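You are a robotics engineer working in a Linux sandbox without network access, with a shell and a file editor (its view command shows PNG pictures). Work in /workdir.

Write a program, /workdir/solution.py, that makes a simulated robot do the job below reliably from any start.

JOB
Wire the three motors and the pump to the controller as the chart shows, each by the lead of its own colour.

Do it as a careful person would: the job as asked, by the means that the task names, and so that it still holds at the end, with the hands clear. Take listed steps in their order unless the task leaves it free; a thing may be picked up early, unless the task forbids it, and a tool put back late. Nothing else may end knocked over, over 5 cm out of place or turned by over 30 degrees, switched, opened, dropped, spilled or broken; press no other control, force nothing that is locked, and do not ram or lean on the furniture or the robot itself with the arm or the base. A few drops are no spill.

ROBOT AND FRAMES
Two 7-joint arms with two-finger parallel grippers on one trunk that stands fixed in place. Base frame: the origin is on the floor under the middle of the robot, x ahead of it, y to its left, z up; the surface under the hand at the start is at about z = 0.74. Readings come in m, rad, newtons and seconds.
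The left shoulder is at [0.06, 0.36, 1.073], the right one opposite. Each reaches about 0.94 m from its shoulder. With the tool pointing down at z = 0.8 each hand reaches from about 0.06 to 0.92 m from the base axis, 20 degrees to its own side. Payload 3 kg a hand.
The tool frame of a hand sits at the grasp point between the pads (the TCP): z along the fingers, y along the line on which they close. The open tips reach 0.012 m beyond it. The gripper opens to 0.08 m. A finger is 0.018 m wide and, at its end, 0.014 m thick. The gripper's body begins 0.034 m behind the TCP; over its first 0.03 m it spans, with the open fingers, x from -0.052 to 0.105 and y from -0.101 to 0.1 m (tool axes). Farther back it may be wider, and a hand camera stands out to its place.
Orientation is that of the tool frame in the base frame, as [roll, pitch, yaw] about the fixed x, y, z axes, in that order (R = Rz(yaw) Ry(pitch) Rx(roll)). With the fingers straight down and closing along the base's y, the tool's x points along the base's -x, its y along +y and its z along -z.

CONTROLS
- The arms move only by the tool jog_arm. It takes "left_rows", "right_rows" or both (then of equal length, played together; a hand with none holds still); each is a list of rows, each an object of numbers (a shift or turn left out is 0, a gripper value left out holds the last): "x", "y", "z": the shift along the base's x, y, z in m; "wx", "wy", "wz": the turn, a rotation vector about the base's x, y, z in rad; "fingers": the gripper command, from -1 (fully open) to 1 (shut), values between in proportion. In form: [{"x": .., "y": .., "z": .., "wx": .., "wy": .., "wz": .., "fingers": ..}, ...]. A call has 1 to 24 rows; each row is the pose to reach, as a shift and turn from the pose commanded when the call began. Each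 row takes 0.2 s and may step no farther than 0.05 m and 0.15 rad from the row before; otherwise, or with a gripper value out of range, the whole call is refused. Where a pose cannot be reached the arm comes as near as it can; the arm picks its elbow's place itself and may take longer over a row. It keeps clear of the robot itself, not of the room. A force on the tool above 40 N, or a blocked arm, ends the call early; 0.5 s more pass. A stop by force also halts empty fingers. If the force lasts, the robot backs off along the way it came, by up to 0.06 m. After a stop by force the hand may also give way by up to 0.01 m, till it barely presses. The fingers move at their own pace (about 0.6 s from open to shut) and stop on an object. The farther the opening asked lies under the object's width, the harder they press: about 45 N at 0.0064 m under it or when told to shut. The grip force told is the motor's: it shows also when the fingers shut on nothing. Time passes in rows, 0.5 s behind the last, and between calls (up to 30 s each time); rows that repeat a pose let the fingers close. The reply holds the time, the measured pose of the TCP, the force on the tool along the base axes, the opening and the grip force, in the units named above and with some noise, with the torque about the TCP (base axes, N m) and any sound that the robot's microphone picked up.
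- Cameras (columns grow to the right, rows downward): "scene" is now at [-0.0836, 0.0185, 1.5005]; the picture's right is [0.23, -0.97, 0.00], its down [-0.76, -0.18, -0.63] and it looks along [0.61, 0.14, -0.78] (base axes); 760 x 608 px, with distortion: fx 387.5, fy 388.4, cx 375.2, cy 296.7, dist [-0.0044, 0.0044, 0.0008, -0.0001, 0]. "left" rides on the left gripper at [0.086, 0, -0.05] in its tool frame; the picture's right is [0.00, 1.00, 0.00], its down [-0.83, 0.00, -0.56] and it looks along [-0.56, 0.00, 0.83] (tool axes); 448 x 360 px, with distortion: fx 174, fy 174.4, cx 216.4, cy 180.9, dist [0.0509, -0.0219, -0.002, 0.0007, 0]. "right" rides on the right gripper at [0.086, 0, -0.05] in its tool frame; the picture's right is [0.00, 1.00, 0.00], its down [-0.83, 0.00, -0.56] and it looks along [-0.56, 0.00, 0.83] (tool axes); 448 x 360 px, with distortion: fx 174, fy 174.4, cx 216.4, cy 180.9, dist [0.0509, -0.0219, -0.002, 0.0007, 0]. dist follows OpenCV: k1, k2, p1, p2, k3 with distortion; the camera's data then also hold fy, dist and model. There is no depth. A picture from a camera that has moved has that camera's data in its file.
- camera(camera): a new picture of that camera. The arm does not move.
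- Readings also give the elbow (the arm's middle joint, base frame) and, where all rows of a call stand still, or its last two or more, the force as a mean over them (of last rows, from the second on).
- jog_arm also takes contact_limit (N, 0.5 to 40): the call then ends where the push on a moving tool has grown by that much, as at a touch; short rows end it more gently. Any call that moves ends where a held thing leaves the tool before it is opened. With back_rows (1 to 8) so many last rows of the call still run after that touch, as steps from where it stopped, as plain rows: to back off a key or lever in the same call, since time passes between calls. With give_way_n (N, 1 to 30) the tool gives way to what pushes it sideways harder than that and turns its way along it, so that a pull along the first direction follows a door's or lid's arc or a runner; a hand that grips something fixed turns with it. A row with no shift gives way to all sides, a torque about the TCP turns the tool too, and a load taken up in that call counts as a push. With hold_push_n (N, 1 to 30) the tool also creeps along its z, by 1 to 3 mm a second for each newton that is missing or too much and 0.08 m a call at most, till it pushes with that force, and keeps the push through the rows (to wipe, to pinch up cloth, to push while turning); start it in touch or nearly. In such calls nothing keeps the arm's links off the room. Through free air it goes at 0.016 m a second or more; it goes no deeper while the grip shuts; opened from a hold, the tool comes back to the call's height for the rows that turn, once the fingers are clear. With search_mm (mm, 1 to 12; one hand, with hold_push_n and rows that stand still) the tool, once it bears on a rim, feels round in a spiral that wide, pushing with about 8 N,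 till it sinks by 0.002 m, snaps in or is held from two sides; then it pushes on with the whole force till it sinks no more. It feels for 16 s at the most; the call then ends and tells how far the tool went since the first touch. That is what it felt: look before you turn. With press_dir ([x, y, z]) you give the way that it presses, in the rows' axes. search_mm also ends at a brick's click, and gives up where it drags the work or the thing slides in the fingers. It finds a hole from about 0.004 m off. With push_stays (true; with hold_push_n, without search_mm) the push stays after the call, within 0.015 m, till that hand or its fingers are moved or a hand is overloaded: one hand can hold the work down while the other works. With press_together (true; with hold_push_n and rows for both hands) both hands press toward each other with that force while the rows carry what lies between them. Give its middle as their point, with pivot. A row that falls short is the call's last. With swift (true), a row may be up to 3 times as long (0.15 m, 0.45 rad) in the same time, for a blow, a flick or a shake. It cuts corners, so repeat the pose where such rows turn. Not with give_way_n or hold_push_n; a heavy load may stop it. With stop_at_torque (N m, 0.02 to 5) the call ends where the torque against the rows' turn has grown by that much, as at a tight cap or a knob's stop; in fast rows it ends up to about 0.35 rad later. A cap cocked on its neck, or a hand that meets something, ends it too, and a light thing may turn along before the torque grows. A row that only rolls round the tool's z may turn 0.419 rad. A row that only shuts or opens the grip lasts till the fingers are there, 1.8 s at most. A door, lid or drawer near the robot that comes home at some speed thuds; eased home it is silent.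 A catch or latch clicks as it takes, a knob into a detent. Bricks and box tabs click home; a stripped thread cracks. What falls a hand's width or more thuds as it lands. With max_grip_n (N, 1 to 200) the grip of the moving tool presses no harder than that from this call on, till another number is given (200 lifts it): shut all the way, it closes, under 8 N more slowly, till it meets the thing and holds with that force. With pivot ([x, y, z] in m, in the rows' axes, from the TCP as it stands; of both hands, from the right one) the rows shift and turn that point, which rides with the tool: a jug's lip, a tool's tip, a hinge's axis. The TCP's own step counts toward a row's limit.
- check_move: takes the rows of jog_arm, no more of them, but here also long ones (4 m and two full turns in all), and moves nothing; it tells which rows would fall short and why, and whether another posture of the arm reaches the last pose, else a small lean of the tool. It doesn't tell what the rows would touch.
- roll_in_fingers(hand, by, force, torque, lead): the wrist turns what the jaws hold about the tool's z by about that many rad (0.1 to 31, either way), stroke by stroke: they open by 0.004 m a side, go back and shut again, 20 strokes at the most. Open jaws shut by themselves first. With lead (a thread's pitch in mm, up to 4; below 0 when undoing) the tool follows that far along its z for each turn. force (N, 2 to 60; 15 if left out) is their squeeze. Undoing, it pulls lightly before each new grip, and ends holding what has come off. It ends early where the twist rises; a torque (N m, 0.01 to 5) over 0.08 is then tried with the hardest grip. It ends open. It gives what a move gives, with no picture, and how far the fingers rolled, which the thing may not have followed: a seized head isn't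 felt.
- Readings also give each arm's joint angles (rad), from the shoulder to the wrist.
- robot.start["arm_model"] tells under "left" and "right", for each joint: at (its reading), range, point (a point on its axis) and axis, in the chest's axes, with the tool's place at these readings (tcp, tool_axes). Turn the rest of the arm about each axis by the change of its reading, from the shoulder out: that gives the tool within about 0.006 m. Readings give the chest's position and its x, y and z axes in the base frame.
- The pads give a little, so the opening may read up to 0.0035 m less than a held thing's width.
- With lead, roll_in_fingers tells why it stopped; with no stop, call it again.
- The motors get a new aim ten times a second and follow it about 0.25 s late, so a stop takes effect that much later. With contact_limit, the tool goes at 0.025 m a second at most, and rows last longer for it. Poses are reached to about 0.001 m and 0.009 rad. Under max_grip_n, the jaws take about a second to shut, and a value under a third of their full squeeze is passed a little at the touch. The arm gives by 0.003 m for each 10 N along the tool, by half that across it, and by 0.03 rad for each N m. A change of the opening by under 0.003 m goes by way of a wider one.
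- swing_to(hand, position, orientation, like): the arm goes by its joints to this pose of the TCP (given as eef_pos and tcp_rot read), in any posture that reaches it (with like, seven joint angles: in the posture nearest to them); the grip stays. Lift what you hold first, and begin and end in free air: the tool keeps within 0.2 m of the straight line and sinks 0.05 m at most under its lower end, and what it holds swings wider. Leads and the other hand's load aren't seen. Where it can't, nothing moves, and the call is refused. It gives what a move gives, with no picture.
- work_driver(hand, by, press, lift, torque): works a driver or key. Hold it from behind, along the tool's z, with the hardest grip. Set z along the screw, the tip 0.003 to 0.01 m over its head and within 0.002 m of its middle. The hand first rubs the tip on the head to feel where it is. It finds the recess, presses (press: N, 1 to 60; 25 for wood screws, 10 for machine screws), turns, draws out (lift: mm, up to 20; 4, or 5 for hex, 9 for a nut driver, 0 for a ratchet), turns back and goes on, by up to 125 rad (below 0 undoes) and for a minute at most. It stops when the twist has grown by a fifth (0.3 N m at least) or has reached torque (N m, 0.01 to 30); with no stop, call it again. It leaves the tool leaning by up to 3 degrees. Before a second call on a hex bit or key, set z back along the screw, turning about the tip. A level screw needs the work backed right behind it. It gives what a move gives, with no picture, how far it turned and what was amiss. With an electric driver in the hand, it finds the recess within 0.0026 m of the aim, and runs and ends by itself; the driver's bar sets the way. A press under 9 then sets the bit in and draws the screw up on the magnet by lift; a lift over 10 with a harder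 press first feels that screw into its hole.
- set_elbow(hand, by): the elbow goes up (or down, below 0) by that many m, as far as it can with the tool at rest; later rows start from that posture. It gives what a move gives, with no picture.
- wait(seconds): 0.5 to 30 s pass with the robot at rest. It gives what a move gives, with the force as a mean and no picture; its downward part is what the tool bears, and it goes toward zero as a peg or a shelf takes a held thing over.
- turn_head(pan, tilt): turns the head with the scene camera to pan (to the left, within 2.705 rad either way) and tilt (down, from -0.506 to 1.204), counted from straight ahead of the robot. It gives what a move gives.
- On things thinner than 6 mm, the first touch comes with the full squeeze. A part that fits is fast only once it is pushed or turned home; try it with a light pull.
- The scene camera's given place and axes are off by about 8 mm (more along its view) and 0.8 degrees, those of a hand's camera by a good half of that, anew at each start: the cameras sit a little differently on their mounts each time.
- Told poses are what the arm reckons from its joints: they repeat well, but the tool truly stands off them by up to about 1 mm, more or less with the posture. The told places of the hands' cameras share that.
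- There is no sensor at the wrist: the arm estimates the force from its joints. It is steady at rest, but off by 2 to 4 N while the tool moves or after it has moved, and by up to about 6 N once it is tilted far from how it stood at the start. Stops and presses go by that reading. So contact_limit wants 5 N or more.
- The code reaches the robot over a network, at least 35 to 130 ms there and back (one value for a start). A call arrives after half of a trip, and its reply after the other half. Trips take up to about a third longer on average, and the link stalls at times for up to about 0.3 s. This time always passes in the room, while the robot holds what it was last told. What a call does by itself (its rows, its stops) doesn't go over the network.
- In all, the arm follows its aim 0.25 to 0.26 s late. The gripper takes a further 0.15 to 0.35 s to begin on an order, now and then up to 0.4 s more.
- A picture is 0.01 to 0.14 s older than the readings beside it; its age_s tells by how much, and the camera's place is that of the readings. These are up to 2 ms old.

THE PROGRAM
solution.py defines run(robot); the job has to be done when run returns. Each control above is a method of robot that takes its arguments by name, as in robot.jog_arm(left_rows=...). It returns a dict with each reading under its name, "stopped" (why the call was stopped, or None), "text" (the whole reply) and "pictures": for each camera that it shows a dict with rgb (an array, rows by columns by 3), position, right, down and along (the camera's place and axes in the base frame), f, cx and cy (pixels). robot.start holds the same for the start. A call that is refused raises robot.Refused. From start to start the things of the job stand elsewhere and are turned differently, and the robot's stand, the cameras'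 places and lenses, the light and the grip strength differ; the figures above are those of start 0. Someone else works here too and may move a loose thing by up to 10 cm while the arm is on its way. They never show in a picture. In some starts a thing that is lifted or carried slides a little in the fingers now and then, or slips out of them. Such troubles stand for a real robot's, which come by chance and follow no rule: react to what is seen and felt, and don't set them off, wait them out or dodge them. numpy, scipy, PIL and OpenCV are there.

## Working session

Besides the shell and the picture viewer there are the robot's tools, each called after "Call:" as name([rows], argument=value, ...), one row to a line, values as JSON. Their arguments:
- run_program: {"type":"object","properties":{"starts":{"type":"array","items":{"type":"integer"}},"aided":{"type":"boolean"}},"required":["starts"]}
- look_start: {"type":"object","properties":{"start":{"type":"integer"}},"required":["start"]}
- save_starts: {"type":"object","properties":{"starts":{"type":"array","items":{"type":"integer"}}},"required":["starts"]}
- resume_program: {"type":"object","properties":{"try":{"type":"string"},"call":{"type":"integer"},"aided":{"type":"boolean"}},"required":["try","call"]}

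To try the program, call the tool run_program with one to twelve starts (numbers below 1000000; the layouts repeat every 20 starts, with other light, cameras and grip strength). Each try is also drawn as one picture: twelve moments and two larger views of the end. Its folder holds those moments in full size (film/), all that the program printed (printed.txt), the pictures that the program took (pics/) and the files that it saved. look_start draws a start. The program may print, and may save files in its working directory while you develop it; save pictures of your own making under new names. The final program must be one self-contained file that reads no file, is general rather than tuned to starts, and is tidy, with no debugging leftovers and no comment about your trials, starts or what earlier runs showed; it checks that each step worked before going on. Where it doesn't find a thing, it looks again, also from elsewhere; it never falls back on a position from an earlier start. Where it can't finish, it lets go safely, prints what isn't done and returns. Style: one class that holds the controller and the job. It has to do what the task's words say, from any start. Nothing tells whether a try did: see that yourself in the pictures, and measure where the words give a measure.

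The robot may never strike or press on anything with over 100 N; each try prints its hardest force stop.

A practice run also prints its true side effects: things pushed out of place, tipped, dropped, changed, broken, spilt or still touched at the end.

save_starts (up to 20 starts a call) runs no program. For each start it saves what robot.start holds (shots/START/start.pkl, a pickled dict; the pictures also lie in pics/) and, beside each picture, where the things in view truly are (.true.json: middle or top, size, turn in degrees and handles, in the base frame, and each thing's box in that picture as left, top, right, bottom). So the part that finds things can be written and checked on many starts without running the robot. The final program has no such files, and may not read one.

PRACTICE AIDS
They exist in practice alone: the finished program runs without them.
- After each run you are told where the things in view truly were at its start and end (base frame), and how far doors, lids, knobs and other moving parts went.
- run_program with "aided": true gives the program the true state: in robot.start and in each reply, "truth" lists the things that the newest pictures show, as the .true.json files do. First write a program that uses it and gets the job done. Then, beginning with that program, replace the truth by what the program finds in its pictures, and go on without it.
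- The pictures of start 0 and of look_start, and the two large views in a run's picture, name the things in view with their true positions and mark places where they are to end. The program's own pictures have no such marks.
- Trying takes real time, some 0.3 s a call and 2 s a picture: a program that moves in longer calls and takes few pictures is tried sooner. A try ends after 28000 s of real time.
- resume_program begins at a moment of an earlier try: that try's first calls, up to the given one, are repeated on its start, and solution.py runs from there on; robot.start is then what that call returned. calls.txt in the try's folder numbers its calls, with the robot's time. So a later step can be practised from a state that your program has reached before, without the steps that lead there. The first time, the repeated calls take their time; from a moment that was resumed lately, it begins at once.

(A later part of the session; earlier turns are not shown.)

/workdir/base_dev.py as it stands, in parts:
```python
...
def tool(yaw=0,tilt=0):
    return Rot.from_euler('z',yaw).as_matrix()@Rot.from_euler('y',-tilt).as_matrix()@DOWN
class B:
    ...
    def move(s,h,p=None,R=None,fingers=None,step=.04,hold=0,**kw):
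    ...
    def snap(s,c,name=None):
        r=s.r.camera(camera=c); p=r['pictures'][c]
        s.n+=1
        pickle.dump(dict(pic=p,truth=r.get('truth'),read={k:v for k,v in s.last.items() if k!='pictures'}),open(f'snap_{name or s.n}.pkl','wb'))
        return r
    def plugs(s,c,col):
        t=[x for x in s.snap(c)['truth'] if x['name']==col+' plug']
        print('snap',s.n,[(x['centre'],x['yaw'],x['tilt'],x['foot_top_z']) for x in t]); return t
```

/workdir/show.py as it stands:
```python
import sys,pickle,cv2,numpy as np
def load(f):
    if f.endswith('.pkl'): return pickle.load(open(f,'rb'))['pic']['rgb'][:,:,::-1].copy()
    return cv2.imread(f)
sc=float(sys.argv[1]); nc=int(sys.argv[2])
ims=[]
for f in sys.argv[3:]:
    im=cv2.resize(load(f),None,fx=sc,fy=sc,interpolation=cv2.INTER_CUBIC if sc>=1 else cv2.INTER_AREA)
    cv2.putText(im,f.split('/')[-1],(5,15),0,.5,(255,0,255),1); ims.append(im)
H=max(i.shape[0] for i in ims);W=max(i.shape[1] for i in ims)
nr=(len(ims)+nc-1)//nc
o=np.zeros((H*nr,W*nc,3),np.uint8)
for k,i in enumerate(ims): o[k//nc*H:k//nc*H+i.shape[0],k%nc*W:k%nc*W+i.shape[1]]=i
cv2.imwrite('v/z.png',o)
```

View /workdir/v/a.png

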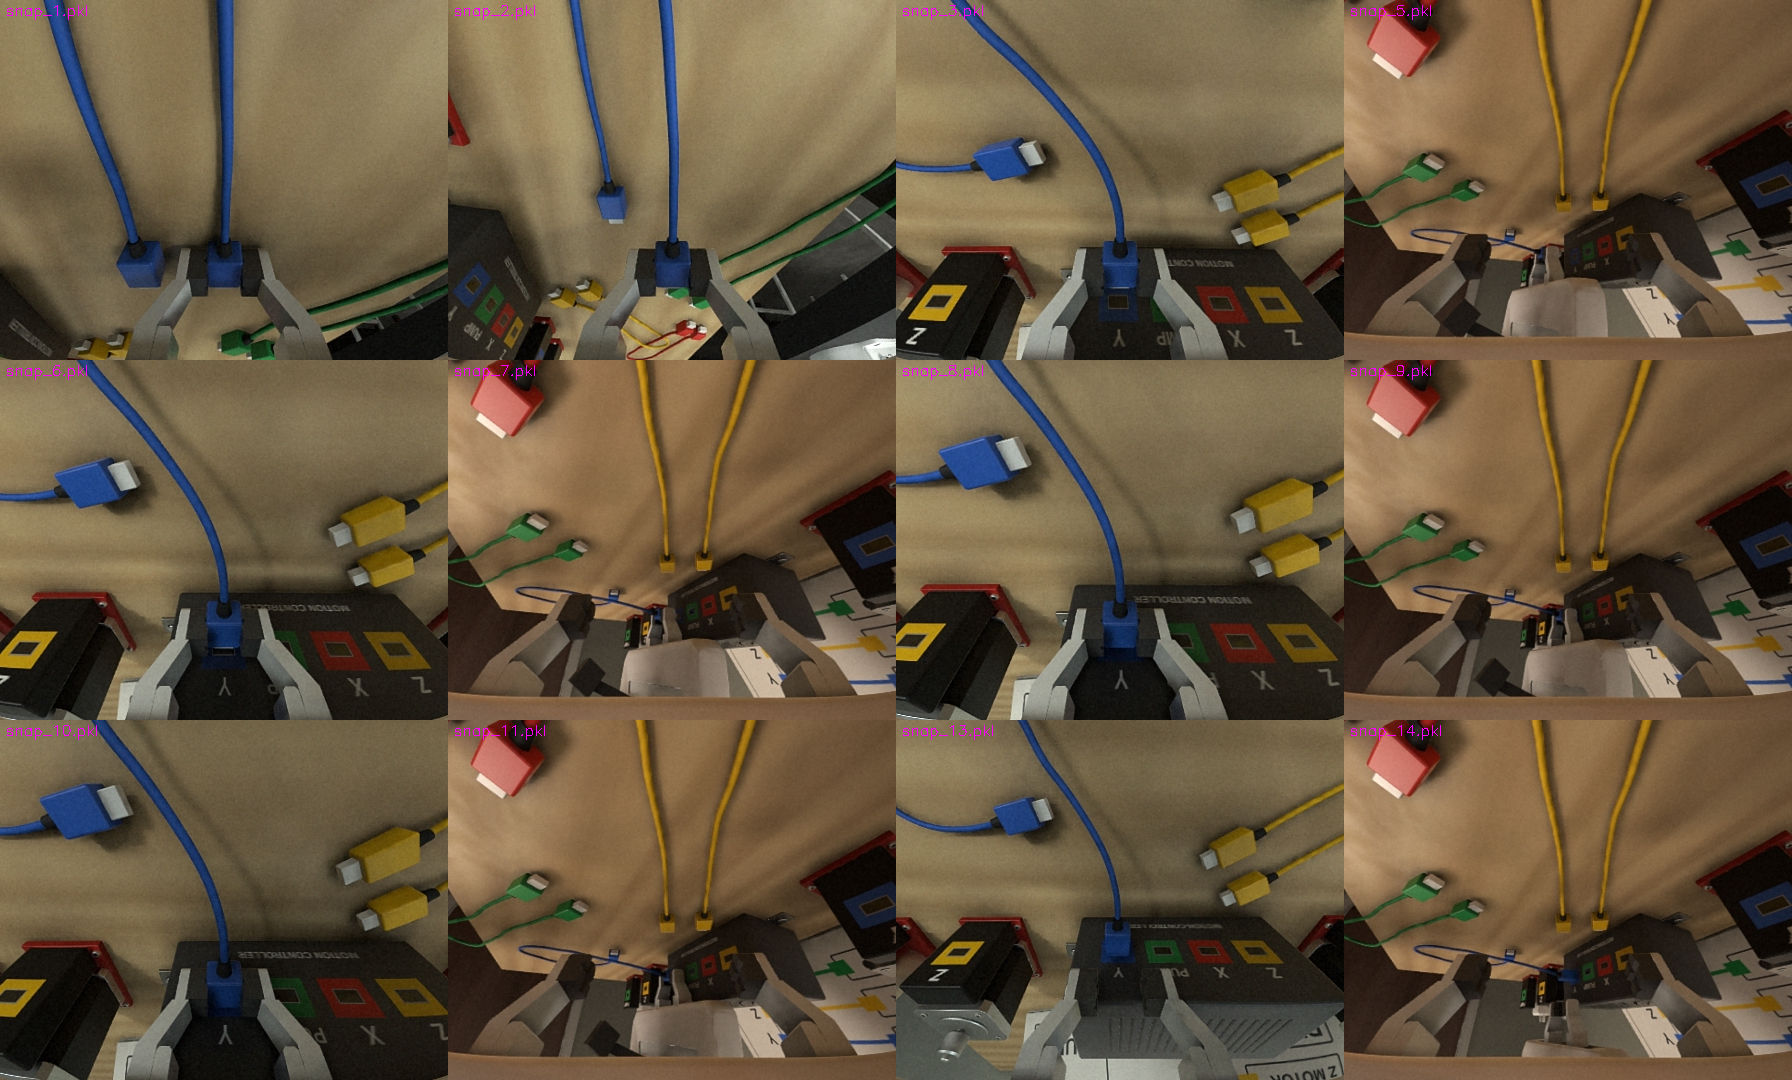

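View /workdir/v/z.png

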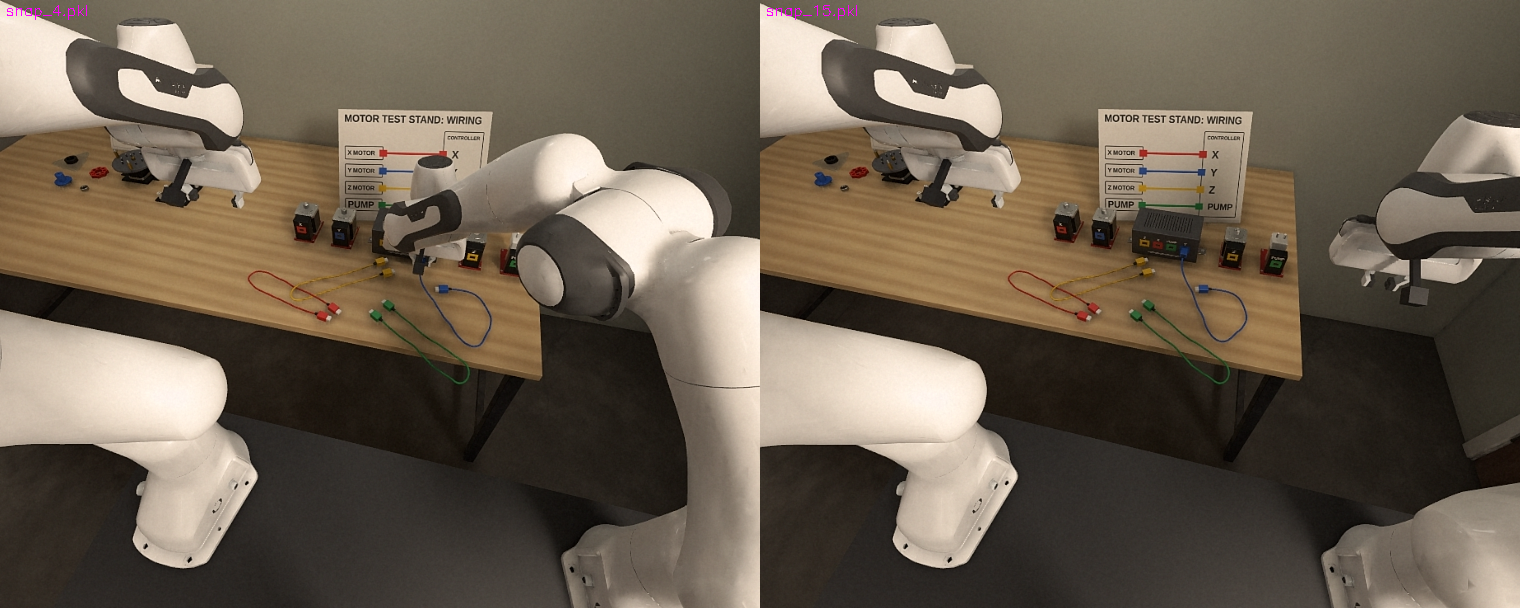

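```bash
cd /workdir; cat base_dev.py - > solution.py <<'E'
def run(robot):
    b=B(robot);h='right';rad=np.radians
    b.move('left',[.45,.45,1.05],tool())
    b.move(h,[.60,.07,.83],tool(),fingers=.8)
    b.move(h,[.615,.07,.756])
    b.move(h,[.668,.07,.756],step=.003,contact_limit=6)
    b.move(h,[.62,.07,.76],tool(0,.35))
    b.move(h,[.672,.07,.76],step=.003,contact_limit=6)
    b.move(h,[.62,.07,.80])
    b.move(h,[.62,.07,.80],tool(0,.6))
    b.move(h,[.62,.07,.756],step=.003,contact_limit=6)
    b.move(h,[.62,.07,.80])
    b.move(h,[.60,.07,.77],tool())
    b.move(h,[.60,.07,.748],step=.0015,contact_limit=6)
    b.move(h,[.60,.07,.80])
    P=np.array([.587,-.011,.7635]);R=tool(rad(11))
    b.move(h,P+[0,0,.03],R,fingers=.1)
    b.move(h,P,R,step=.015,contact_limit=8)
    b.move(h,fingers=1)
    b.plugs(h,'blue')
    b.move(h,P+[0,0,.02],step=.015)
    b.plugs(h,'blue')
    b.move(h,P+[0,0.03,.02],tool(rad(-45)))
    b.plugs(h,'blue')
    b.move(h,P+[-.015,0.04,.02],tool(rad(-35)))
    b.move(h,P+[-.015,0.04,.001],contact_limit=8)
    b.move(h,fingers=.1)
    b.move(h,P+[0,0,.06])
    b.plugs(h,'blue')
    P=np.array([.644,.168,.7645]);R=tool(0,.35)
    b.move(h,P+[-.02,0,.05],R,fingers=0)
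    b.move(h,P+[-.004,0,0],R,step=.015,contact_limit=8)
    b.move(h,fingers=1)
    b.plugs(h,'yellow')
    b.move(h,P+[-.01,0,.02],step=.015)
    b.plugs(h,'yellow')
    b.move(h,P+[-.09,-.05,.02],tool(rad(30),.35),step=.02)
    b.plugs(h,'yellow')
    b.move(h,P+[-.09,-.05,.001],contact_limit=8)
    b.move(h,fingers=0)
    b.move(h,P+[-.09,-.05,.08])
    b.plugs(h,'yellow')
    b.move(h,[.5,0.0,1.0],tool(rad(90)),fingers=0)
    b.move('left',[.5,0.12,.98],tool(rad(-90),.9))
    b.snap('left')
    b.move('left',[.5,0.16,.96],tool(rad(-90),.9))
    b.move(h,[.5,0.0,1.0],tool(0),fingers=0)
    b.snap('left')
    print(' '*2500)
E
```

```text
(no output)
```

Call:
run_program(starts=[0,20,40], aided=true)

```text
start 0: the program ran to its end; ended at 61 s after 44 calls; force stops 0; side effects: none; picture: runs/005_start0/film.png
truly, at the start (base frame, m): red lead middle [0.493, 0.387, 0.743]; red plug middle [0.436, 0.263, 0.747], turned 170.0 degrees; red plug middle [0.464, 0.244, 0.748], turned 154.0 degrees; blue lead middle [0.591, -0.154, 0.742]; blue plug middle [0.543, -0.019, 0.747], turned 11.0 degrees; blue plug middle [0.587, -0.011, 0.747], turned 11.0 degrees; yellow lead middle [0.548, 0.271, 0.743]; yellow plug middle [0.61, 0.141, 0.747], turned -148.0 degrees; yellow plug middle [0.645, 0.168, 0.747], turned -145.0 degrees; green lead middle [0.41, 0.005, 0.741]; green plug middle [0.465, 0.137, 0.747], turned -32.0 degrees; green plug middle [0.503, 0.114, 0.747], turned -32.0 degrees
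truly, at the end (base frame, m): red lead middle [0.493, 0.387, 0.743]; red plug middle [0.436, 0.263, 0.747], turned 170.0 degrees; red plug middle [0.464, 0.244, 0.748], turned 154.0 degrees; blue lead middle [0.567, -0.128, 0.742]; blue plug middle [0.537, -0.009, 0.747], turned -11.0 degrees; blue plug middle [0.57, 0.028, 0.747], turned -2.0 degrees; yellow lead middle [0.55, 0.269, 0.743]; yellow plug middle [0.61, 0.141, 0.747], turned -148.0 degrees; yellow plug middle [0.657, 0.17, 0.747], turned -139.0 degrees; green lead middle [0.41, 0.005, 0.741]; green plug middle [0.465, 0.137, 0.747], turned -32.0 degrees; green plug middle [0.503, 0.114, 0.747], turned -32.0 degrees; wiring chart middle [0.927, 0.138, 0.873], turned -79.0 degrees

start 20: the program ran to its end; ended at 59 s after 44 calls; force stops 0; side effects: none; picture: runs/005_start20/film.png
truly, at the start (base frame, m): red lead middle [0.493, 0.387, 0.743]; red plug middle [0.436, 0.263, 0.747], turned 170.0 degrees; red plug middle [0.464, 0.244, 0.748], turned 154.0 degrees; blue lead middle [0.591, -0.154, 0.742]; blue plug middle [0.543, -0.019, 0.747], turned 11.0 degrees; blue plug middle [0.587, -0.011, 0.747], turned 11.0 degrees; yellow lead middle [0.548, 0.271, 0.743]; yellow plug middle [0.61, 0.141, 0.747], turned -148.0 degrees; yellow plug middle [0.645, 0.168, 0.747], turned -145.0 degrees; green lead middle [0.41, 0.005, 0.741]; green plug middle [0.465, 0.137, 0.747], turned -32.0 degrees; green plug middle [0.503, 0.114, 0.747], turned -32.0 degrees
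truly, at the end (base frame, m): red lead middle [0.493, 0.387, 0.743]; red plug middle [0.436, 0.263, 0.747], turned 170.0 degrees; red plug middle [0.464, 0.244, 0.748], turned 154.0 degrees; blue lead middle [0.565, -0.123, 0.742]; blue plug middle [0.514, 0.002, 0.747], turned 1.0 degrees; blue plug middle [0.568, 0.029, 0.747], turned 2.0 degrees; yellow lead middle [0.548, 0.27, 0.743]; yellow plug middle [0.61, 0.141, 0.747], turned -148.0 degrees; yellow plug middle [0.647, 0.165, 0.747], turned -142.0 degrees; green lead middle [0.41, 0.005, 0.741]; green plug middle [0.465, 0.137, 0.747], turned -32.0 degrees; green plug middle [0.503, 0.114, 0.747], turned -32.0 degrees; wiring chart middle [0.927, 0.138, 0.873], turned -79.0 degrees

start 40: the program ran to its end; ended at 60 s after 44 calls; force stops 0; side effects: none; picture: runs/005_start40/film.png
truly, at the start (base frame, m): red lead middle [0.493, 0.387, 0.743]; red plug middle [0.436, 0.263, 0.747], turned 170.0 degrees; red plug middle [0.464, 0.244, 0.748], turned 154.0 degrees; blue lead middle [0.591, -0.154, 0.742]; blue plug middle [0.543, -0.019, 0.747], turned 11.0 degrees; blue plug middle [0.587, -0.011, 0.747], turned 11.0 degrees; yellow lead middle [0.548, 0.271, 0.743]; yellow plug middle [0.61, 0.141, 0.747], turned -148.0 degrees; yellow plug middle [0.645, 0.168, 0.747], turned -145.0 degrees; green lead middle [0.41, 0.005, 0.741]; green plug middle [0.465, 0.137, 0.747], turned -32.0 degrees; green plug middle [0.503, 0.114, 0.747], turned -32.0 degrees
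truly, at the end (base frame, m): red lead middle [0.493, 0.387, 0.743]; red plug middle [0.436, 0.263, 0.747], turned 170.0 degrees; red plug middle [0.464, 0.244, 0.748], turned 154.0 degrees; blue lead middle [0.566, -0.126, 0.742]; blue plug middle [0.527, -0.004, 0.747], turned -7.0 degrees; blue plug middle [0.571, 0.027, 0.747], turned 0.0 degrees; yellow lead middle [0.549, 0.269, 0.743]; yellow plug middle [0.61, 0.141, 0.747], turned -148.0 degrees; yellow plug middle [0.649, 0.164, 0.747], turned -143.0 degrees; green lead middle [0.41, 0.005, 0.741]; green plug middle [0.465, 0.137, 0.747], turned -32.0 degrees; green plug middle [0.503, 0.114, 0.747], turned -32.0 degrees; wiring chart middle [0.927, 0.138, 0.873], turned -79.0 degrees
```

```bash
cd /workdir; ls runs; R=$(ls -d runs/*_start0 | tail -1); cat $R/printed.txt | cut -c1-190; for s in 20 40; do echo $s; grep snap $(ls -d runs/*_start$s | tail -1)/printed.txt; done; python3 show.py 2 2 $R/snap_{9,10,3,7}.pkl
```

```text
002_start0
003_start0
004_start0
005_start0
005_start20
005_start40
move left 1.6 [0.45 0.45 1.05] err [-0.4  0.6 -0.2] [-0.004  0.    -0.   ] [-0.5, -2.6, 0.0] 0.08 0.0 []
move right 4.1 [0.6  0.07 0.83] err [-0.4 -0.2 -0.4] [-0.006  0.    -0.002] [-0.8, -0.6, 2.1] 0.0086 0.0 []
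move right 5.3 [0.615 0.07  0.756] err [ 0.2  0.2 -0.3] [-0.004 -0.002 -0.002] [-1.0, -1.3, 0.4] 0.0086 0.1 []
move right 7.2 [0.668 0.07  0.756] err [-39.5   0.1  -0.2] [-0.004 -0.005 -0.004] [-2.0, -1.7, -0.1] 0.0086 0.0 ["stopped in row 6 (right hand): the force on the tool changed by as much as w
move right 8.6 [0.62 0.07 0.76] err [-0.3 -0.2  0.3] [0.001 0.006 0.006] [-0.1, 0.0, -0.6] 0.0086 0.0 []
move right 11.4 [0.672 0.07  0.76 ] err [-25.6  -0.6  -0.6] [0.001 0.004 0.004] [-0.4, -0.3, 0.4] 0.0086 0.1 ["stopped in row 11 (right hand): the force on the tool changed by as much as was
move right 12.5 [0.62 0.07 0.8 ] err [0.1 0.7 0.7] [0. 0. 0.] [-0.5, -0.8, -2.3] 0.0086 0.0 []
move right 13.5 [0.62 0.07 0.8 ] err [-0.6 -0.2  1. ] [0.004 0.003 0.003] [1.1, -1.2, -2.4] 0.0086 0.1 []
move right 17.1 [0.62  0.07  0.756] err [0.  0.1 0.5] [0.001 0.001 0.002] [-0.5, -2.1, -0.1] 0.0086 0.1 []
move right 18.4 [0.62 0.07 0.8 ] err [-0.7  0.6  0.9] [0.001 0.001 0.002] [-0.7, 0.8, -1.2] 0.0086 0.0 []
move right 20.1 [0.6  0.07 0.77] err [-0.2  0.4  0.7] [-0.002 -0.002  0.006] [0.6, -1.3, -0.4] 0.0086 0.0 []
move right 24.0 [0.6   0.07  0.748] err [0.1 0.5 3.3] [-0.002 -0.002  0.006] [-0.6, -0.3, -0.6] 0.0086 0.0 ["stopped in row 15 (right hand): the force on the tool changed by as much as was a
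move right 25.0 [0.6  0.07 0.8 ] err [-0.1 -0.5 -0.7] [0. 0. 0.] [0.9, -2.4, -1.1] 0.0086 0.1 []
move right 26.3 [ 0.587  -0.011   0.7935] err [-1.1  0.9  0. ] [ 0.001 -0.002 -0.003] [-0.6, -0.7, -0.8] 0.0355 0.1 []
move right 28.1 [ 0.587  -0.011   0.7635] err [-0.8 -0.2 -0.3] [-0.002 -0.    -0.007] [1.3, -0.3, 0.6] 0.0355 0.1 []
move right 29.3 [ 0.587  -0.011   0.7635] err [-0.6 -0.3 -0.2] [-0.002 -0.    -0.007] [-1.2, 0.5, 0.8] 0.0226 45.0 []
snap 1 [([0.543, -0.019, 0.747], 11.0, 90, [0.74, 0.754]), ([0.587, -0.011, 0.747], 11.0, 90, [0.74, 0.754])]
move right 30.5 [ 0.587  -0.011   0.7835] err [-0.3 -0.5 -0.6] [-0.002  0.002 -0.007] [-0.7, -0.9, -0.6] 0.0226 44.7 []
snap 2 [([0.543, -0.019, 0.747], 11.0, 90, [0.74, 0.754]), ([0.587, -0.011, 0.768], 11.0, 90, [0.761, 0.775])]
move right 32.9 [0.587  0.019  0.7835] err [-0.2  0.   0.2] [ 0.005  0.002 -0.   ] [-0.1, -1.6, -1.2] 0.0226 44.9 []
snap 3 [([0.542, -0.015, 0.747], -6.0, 90, [0.74, 0.754]), ([0.587, 0.019, 0.768], -44.0, 90, [0.76, 0.775])]
move right 34.0 [0.572  0.029  0.7835] err [-0.5 -0.1  0.5] [ 0.004  0.003 -0.005] [-0.1, -2.8, -1.1] 0.0226 45.3 []
move right 35.4 [0.572  0.029  0.7645] err [-0.3 -0.2 -0.2] [ 0.004  0.003 -0.007] [-1.2, -1.0, -0.5] 0.0226 45.0 []
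move right 36.7 [0.572  0.029  0.7645] err [-0.3 -0.2 -0.2] [ 0.004  0.003 -0.007] [-0.8, -0.8, -1.4] 0.0357 0.0 []
move right 37.7 [ 0.587  -0.011   0.8235] err [-0.3  0.6 -0.7] [ 0.005  0.005 -0.007] [1.1, -0.9, -1.1] 0.0357 0.1 []
snap 4 [([0.537, -0.009, 0.747], -11.0, 90, [0.74, 0.754]), ([0.57, 0.028, 0.747], -2.0, 90, [0.74, 0.754])]
move right 39.7 [0.624  0.168  0.8145] err [0.  0.1 0.5] [-0.001  0.003 -0.002] [0.5, -0.1, -0.4] 0.0397 0.0 []
move right 42.4 [0.64   0.168  0.7645] err [-0.4  0.6  0.3] [ 0.001  0.001 -0.003] [1.3, -0.8, -0.5] 0.0397 0.0 []
move right 43.8 [0.64   0.168  0.7645] err [-0.6  0.   0.2] [ 0.001  0.001 -0.003] [-2.3, -1.0, 1.8] 0.0 34.9 []
snap 5 [([0.61, 0.141, 0.747], -148.0, 90, [0.74, 0.754]), ([0.657, 0.17, 0.747], -139.0, 90, [0.74, 0.754])]
move right 45.0 [0.634  0.168  0.7845] err [-1.2  0.  -0.5] [ 0.001  0.001 -0.003] [-0.7, -1.3, -1.2] 0.0 34.7 []
snap 6 [([0.61, 0.141, 0.747], -148.0, 90, [0.74, 0.754]), ([0.657, 0.17, 0.747], -139.0, 90, [0.74, 0.754])]
move right 46.8 [0.554  0.118  0.7845] err [-1.   0.6  0.4] [ 0.003 -0.002 -0.001] [1.2, -0.7, -1.2] 0.0 34.6 []
snap 7 [([0.61, 0.141, 0.747], -148.0, 90, [0.74, 0.754]), ([0.657, 0.17, 0.747], -139.0, 90, [0.74, 0.754])]
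move right 48.3 [0.554  0.118  0.7655] err [-0.7  0.3  0.1] [ 0.001  0.002 -0.004] [-0.9, -0.8, -0.2] 0.0 34.9 []
move right 49.6 [0.554  0.118  0.7655] err [-0.7  0.3  0.2] [ 0.001  0.002 -0.004] [-0.1, -0.7, -0.3] 0.0401 0.1 []
move right 50.8 [0.554  0.118  0.8445] err [-0.8  0.1 -0.6] [ 0.001  0.002 -0.006] [-1.4, -0.4, -1.6] 0.0401 0.1 []
snap 8 [([0.61, 0.141, 0.747], -148.0, 90, [0.74, 0.754]), ([0.657, 0.17, 0.747], -139.0, 90, [0.74, 0.754])]
move right 53.4 [0.5 0.  1. ] err [ 0.  -0.5  0. ] [ 0.     0.004 -0.001] [0.2, -0.9, 0.2] 0.0401 0.0 []
move left 56.8 [0.5  0.12 0.98] err [ 0.  -0.2  0.2] [ 0.003 -0.001 -0.003] [-1.4, 1.2, -1.6] 0.08 0.1 []
move left 58.0 [0.5  0.16 0.96] err [-0.5 -0.1 -0.2] [0.001 0.    0.002] [-1.7, 0.1, -0.4] 0.08 0.0 []
move right 61.2 [0.5 0.  1. ] err [-0.1 -0.5 -0.5] [ 0.006 -0.    -0.004] [-0.6, 0.5, -0.7] 0.0401 0.0 []
                                                                                                                                                                                              
20
snap 1 [([0.543, -0.019, 0.747], 11.0, 90, [0.74, 0.754]), ([0.587, -0.011, 0.747], 11.0, 90, [0.74, 0.754])]
snap 2 [([0.543, -0.019, 0.747], 11.0, 90, [0.74, 0.754]), ([0.586, -0.011, 0.767], 11.0, 90, [0.76, 0.775])]
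snap 3 [([0.542, -0.015, 0.747], -6.0, 90, [0.74, 0.754]), ([0.587, 0.019, 0.767], -45.0, 90, [0.76, 0.774])]
snap 4 [([0.514, 0.002, 0.747], 1.0, 90, [0.74, 0.754]), ([0.568, 0.029, 0.747], 2.0, 90, [0.74, 0.754])]
snap 5 [([0.61, 0.141, 0.747], -148.0, 90, [0.74, 0.754]), ([0.649, 0.166, 0.747], -143.0, 90, [0.74, 0.754])]
snap 6 [([0.61, 0.141, 0.747], -148.0, 90, [0.74, 0.754]), ([0.647, 0.165, 0.747], -142.0, 90, [0.74, 0.754])]
snap 7 [([0.61, 0.141, 0.747], -148.0, 90, [0.74, 0.754]), ([0.647, 0.165, 0.747], -142.0, 90, [0.74, 0.754])]
snap 8 [([0.61, 0.141, 0.747], -148.0, 90, [0.74, 0.754]), ([0.647, 0.165, 0.747], -142.0, 90, [0.74, 0.754])]
40
snap 1 [([0.543, -0.019, 0.747], 11.0, 90, [0.74, 0.754]), ([0.587, -0.011, 0.747], 11.0, 90, [0.74, 0.754])]
snap 2 [([0.543, -0.019, 0.747], 11.0, 90, [0.74, 0.754]), ([0.586, -0.012, 0.767], 11.0, 90, [0.76, 0.774])]
snap 3 [([0.542, -0.015, 0.747], -6.0, 90, [0.74, 0.754]), ([0.587, 0.019, 0.767], -45.0, 90, [0.76, 0.774])]
snap 4 [([0.527, -0.004, 0.747], -7.0, 90, [0.74, 0.754]), ([0.571, 0.027, 0.747], 0.0, 90, [0.74, 0.754])]
snap 5 [([0.61, 0.141, 0.747], -148.0, 90, [0.74, 0.754]), ([0.65, 0.165, 0.747], -143.0, 90, [0.74, 0.754])]
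snap 6 [([0.61, 0.141, 0.747], -148.0, 90, [0.74, 0.754]), ([0.649, 0.164, 0.747], -143.0, 90, [0.74, 0.754])]
snap 7 [([0.61, 0.141, 0.747], -148.0, 90, [0.74, 0.754]), ([0.649, 0.164, 0.747], -143.0, 90, [0.74, 0.754])]
snap 8 [([0.61, 0.141, 0.747], -148.0, 90, [0.74, 0.754]), ([0.649, 0.164, 0.747], -143.0, 90, [0.74, 0.754])]
```

View /workdir/v/z.png

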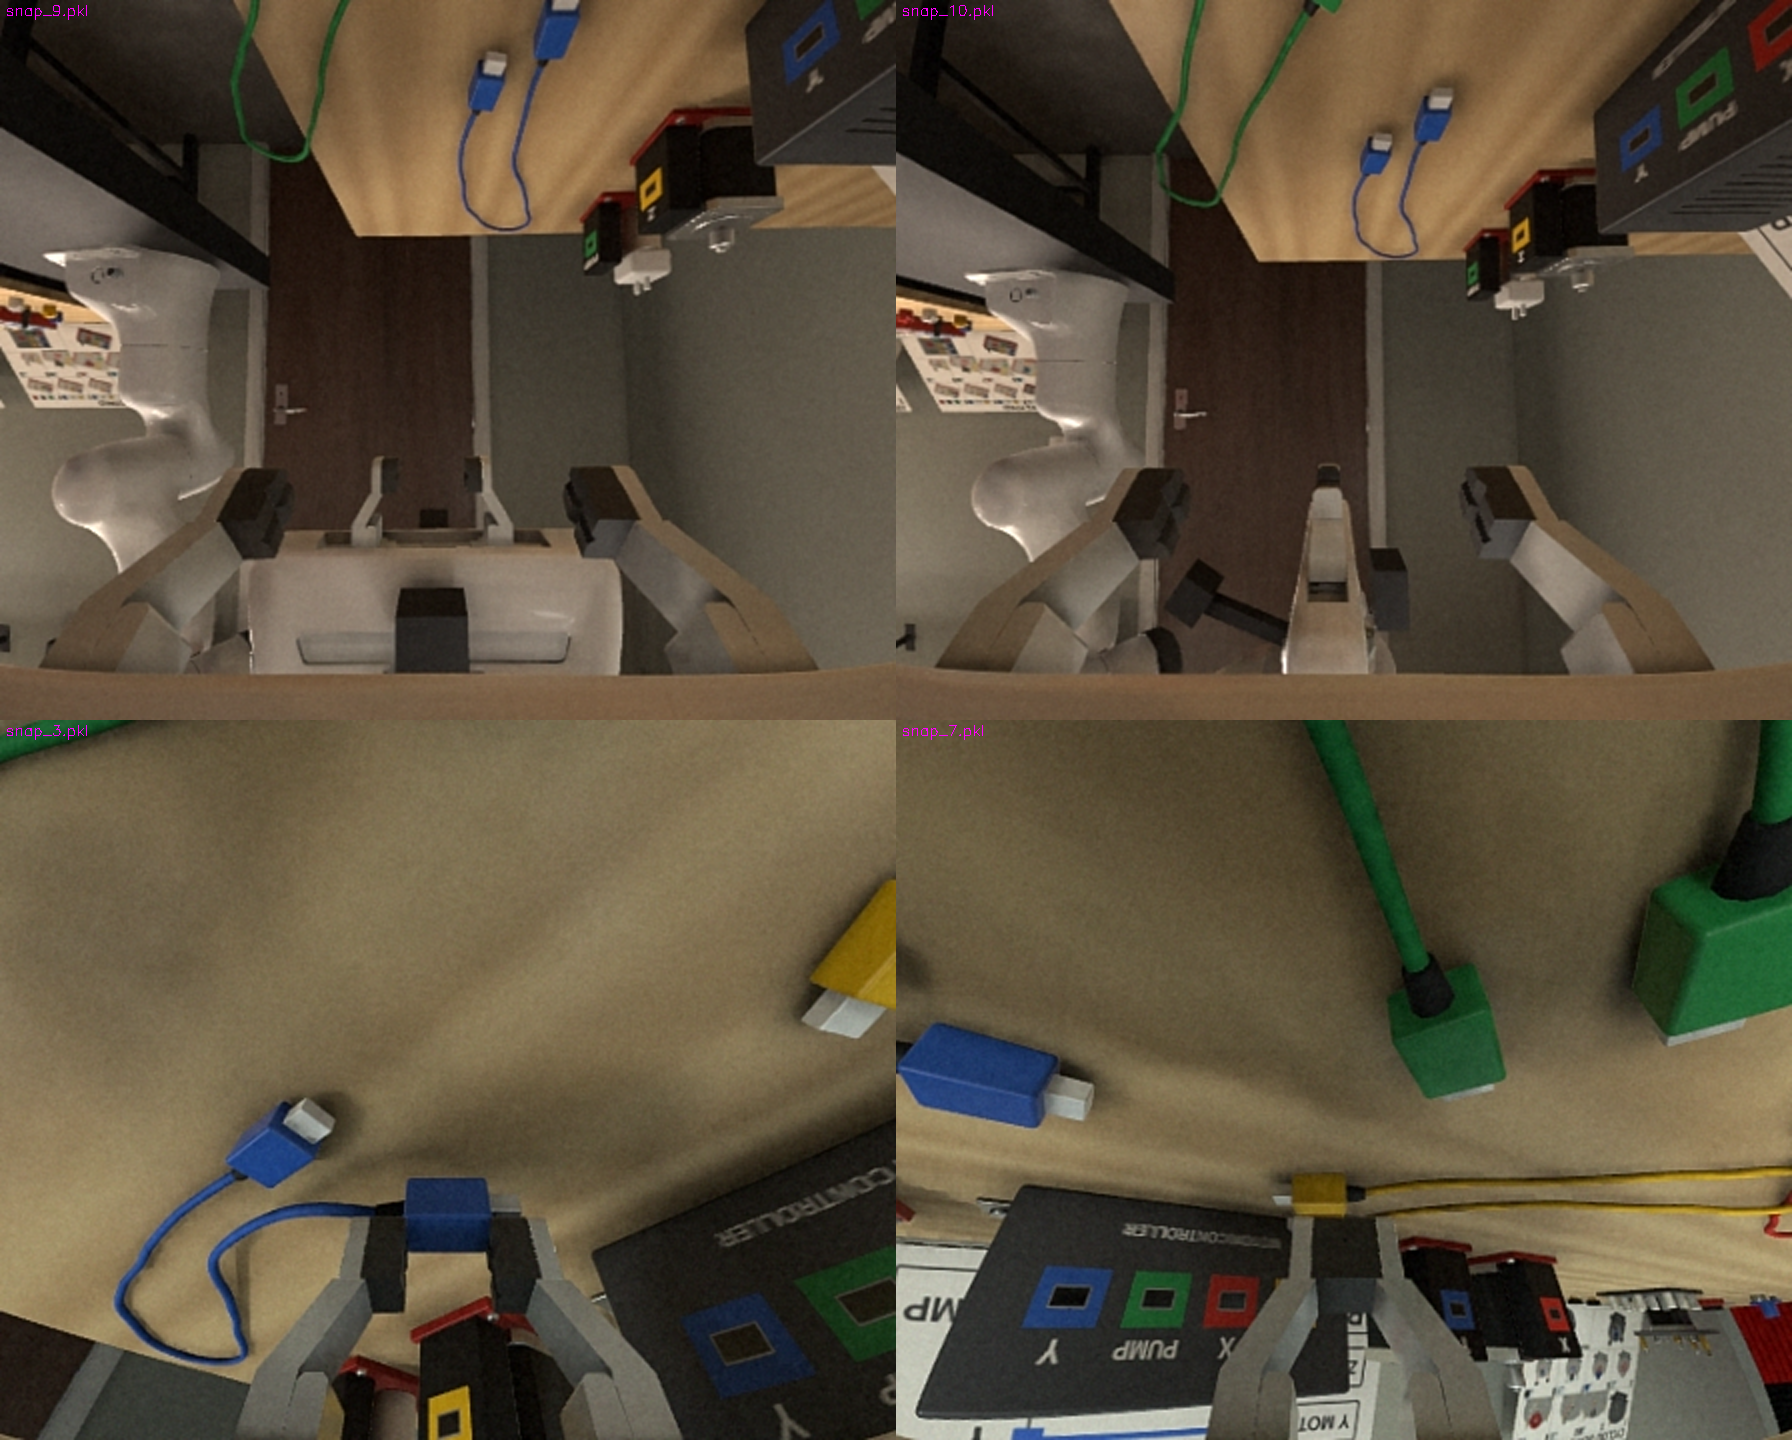

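```bash
cd /workdir; cat base_dev.py - > solution.py <<'E'
def run(robot):
    b=B(robot);h='right';rad=np.radians
    b.move('left',[.35,.5,1.0],tool())
    P=np.array([.5434,-.021,.7575]);R=tool(np.radians(101))
    b.move(h,P+[0,0,.06],R,fingers=.2)
    if b.move(h,P,R,step=.015,contact_limit=8)['stopped']: return
    b.move(h,fingers=1)
    b.plugs(h,'blue')
    b.move(h,P+[0,0,.05],step=.015)
    S=np.array([.6796,.0553,.7851+.0105])
    b.move(h,S-[.07,0,0],tool(),step=.02)
    b.plugs(h,'blue')
    for dy,dz in ((0,0),(1.2,0),(0,1.2),(0,-1.2),(-2.2,0),(0,2.2),(1,-2.5)):
        print('OFFSET',dy,dz)
        o=np.array([0,dy,dz])*1e-3
        b.move(h,S+o-[.030,0,0],tool(),step=.01,hold=2)
        b.move(h,S+o-[.004,0,0],step=.002,contact_limit=12)
        b.plugs(h,'blue')
        b.move(h,hold=8,hold_push_n=20,search_mm=3,press_dir=[1,0,0])
        b.plugs(h,'blue')
        if dy!=1:
            x=b.cmd[h][0].copy()
            for k in ((2,4,6,8,10,12) if (dy,dz)==(0,0) else ()): b.move(h,x-[k*1e-3,0,0],step=.002,hold=2)
            b.move(h,x-[.022,0,0],step=.002)
    b.move(h,fingers=.4)
    b.move(h,b.cmd[h][0]+[-.005,0,.04],step=.01)
    b.plugs(h,'blue')
    print('DRAG')
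    P=np.array([.645,.168,.7685]);R=tool(0,.45)
    b.move(h,P+[-.01,0,.05],R,fingers=1)
    b.move(h,P+[0,0,.008],R)
    b.move(h,P+[0,0,-.004],R,step=.0015,contact_limit=6)
    b.plugs(h,'yellow')
    b.move(h,b.cmd[h][0]+[-.035,.05,0],R,step=.004,hold_push_n=6,press_dir=[0,0,-1])
    b.plugs(h,'yellow')
    b.move(h,b.cmd[h][0]+[0,0,.06],R)
    P=np.array([.610,.141,.7685])
    b.move(h,P+[0,0,.008],R)
    b.move(h,P+[0,0,-.004],R,step=.0015,contact_limit=6)
    b.move(h,b.cmd[h][0]+[-.05,-.02,-.001],R,step=.004)
    b.plugs(h,'yellow')
    b.move(h,b.cmd[h][0]+[0,0,.06],R)
    b.plugs(h,'yellow');b.plugs(h,'blue')
    print(' '*2500)
E
```

```text
(no output)
```

Call:
run_program(starts=[0,60], aided=true)

```text
start 0: the program ran to its end; ended at 126 s after 72 calls; force stops 0; side effects: none; picture: runs/006_start0/film.png
truly, at the start (base frame, m): red lead middle [0.493, 0.387, 0.743]; red plug middle [0.436, 0.263, 0.747], turned 170.0 degrees; red plug middle [0.464, 0.244, 0.748], turned 154.0 degrees; blue lead middle [0.591, -0.154, 0.742]; blue plug middle [0.543, -0.019, 0.747], turned 11.0 degrees; blue plug middle [0.587, -0.011, 0.747], turned 11.0 degrees; yellow lead middle [0.548, 0.271, 0.743]; yellow plug middle [0.61, 0.141, 0.747], turned -148.0 degrees; yellow plug middle [0.645, 0.168, 0.747], turned -145.0 degrees; green lead middle [0.41, 0.005, 0.741]; green plug middle [0.465, 0.137, 0.747], turned -32.0 degrees; green plug middle [0.503, 0.114, 0.747], turned -32.0 degrees
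truly, at the end (base frame, m): red lead middle [0.493, 0.387, 0.743]; red plug middle [0.436, 0.263, 0.747], turned 170.0 degrees; red plug middle [0.464, 0.244, 0.747], turned 154.0 degrees; blue lead middle [0.525, 0.01, 0.752]; blue plug middle [0.668, 0.056, 0.786], turned -90.0 degrees; blue plug middle [0.658, 0.004, 0.747], turned -72.0 degrees; yellow lead middle [0.548, 0.277, 0.743]; yellow plug middle [0.609, 0.141, 0.747], turned -149.0 degrees; yellow plug middle [0.648, 0.181, 0.747], turned -147.0 degrees; green lead middle [0.399, 0.012, 0.738]; green plug middle [0.466, 0.137, 0.747], turned -31.0 degrees; green plug middle [0.501, 0.112, 0.747], turned -42.0 degrees; wiring chart middle [0.927, 0.138, 0.873], turned -79.0 degrees

start 60: the program ran to its end; ended at 116 s after 72 calls; force stops 0; side effects: none; picture: runs/006_start60/film.png
truly, at the start (base frame, m): red lead middle [0.493, 0.387, 0.743]; red plug middle [0.436, 0.263, 0.747], turned 170.0 degrees; red plug middle [0.464, 0.244, 0.748], turned 154.0 degrees; blue lead middle [0.591, -0.154, 0.742]; blue plug middle [0.543, -0.019, 0.747], turned 11.0 degrees; blue plug middle [0.587, -0.011, 0.747], turned 11.0 degrees; yellow lead middle [0.548, 0.271, 0.743]; yellow plug middle [0.61, 0.141, 0.747], turned -148.0 degrees; yellow plug middle [0.645, 0.168, 0.747], turned -145.0 degrees; green lead middle [0.41, 0.005, 0.741]; green plug middle [0.465, 0.137, 0.747], turned -32.0 degrees; green plug middle [0.503, 0.114, 0.747], turned -32.0 degrees
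truly, at the end (base frame, m): red lead middle [0.493, 0.387, 0.743]; red plug middle [0.436, 0.263, 0.747], turned 170.0 degrees; red plug middle [0.464, 0.244, 0.747], turned 154.0 degrees; blue lead middle [0.527, 0.012, 0.752]; blue plug middle [0.668, 0.056, 0.786], turned -90.0 degrees; blue plug middle [0.662, 0.001, 0.747], turned -74.0 degrees; yellow lead middle [0.545, 0.278, 0.743]; yellow plug middle [0.605, 0.139, 0.747], turned -149.0 degrees; yellow plug middle [0.635, 0.18, 0.747], turned -155.0 degrees; green lead middle [0.398, 0.013, 0.737]; green plug middle [0.466, 0.137, 0.747], turned -31.0 degrees; green plug middle [0.5, 0.112, 0.747], turned -43.0 degrees; wiring chart middle [0.927, 0.138, 0.873], turned -79.0 degrees
```

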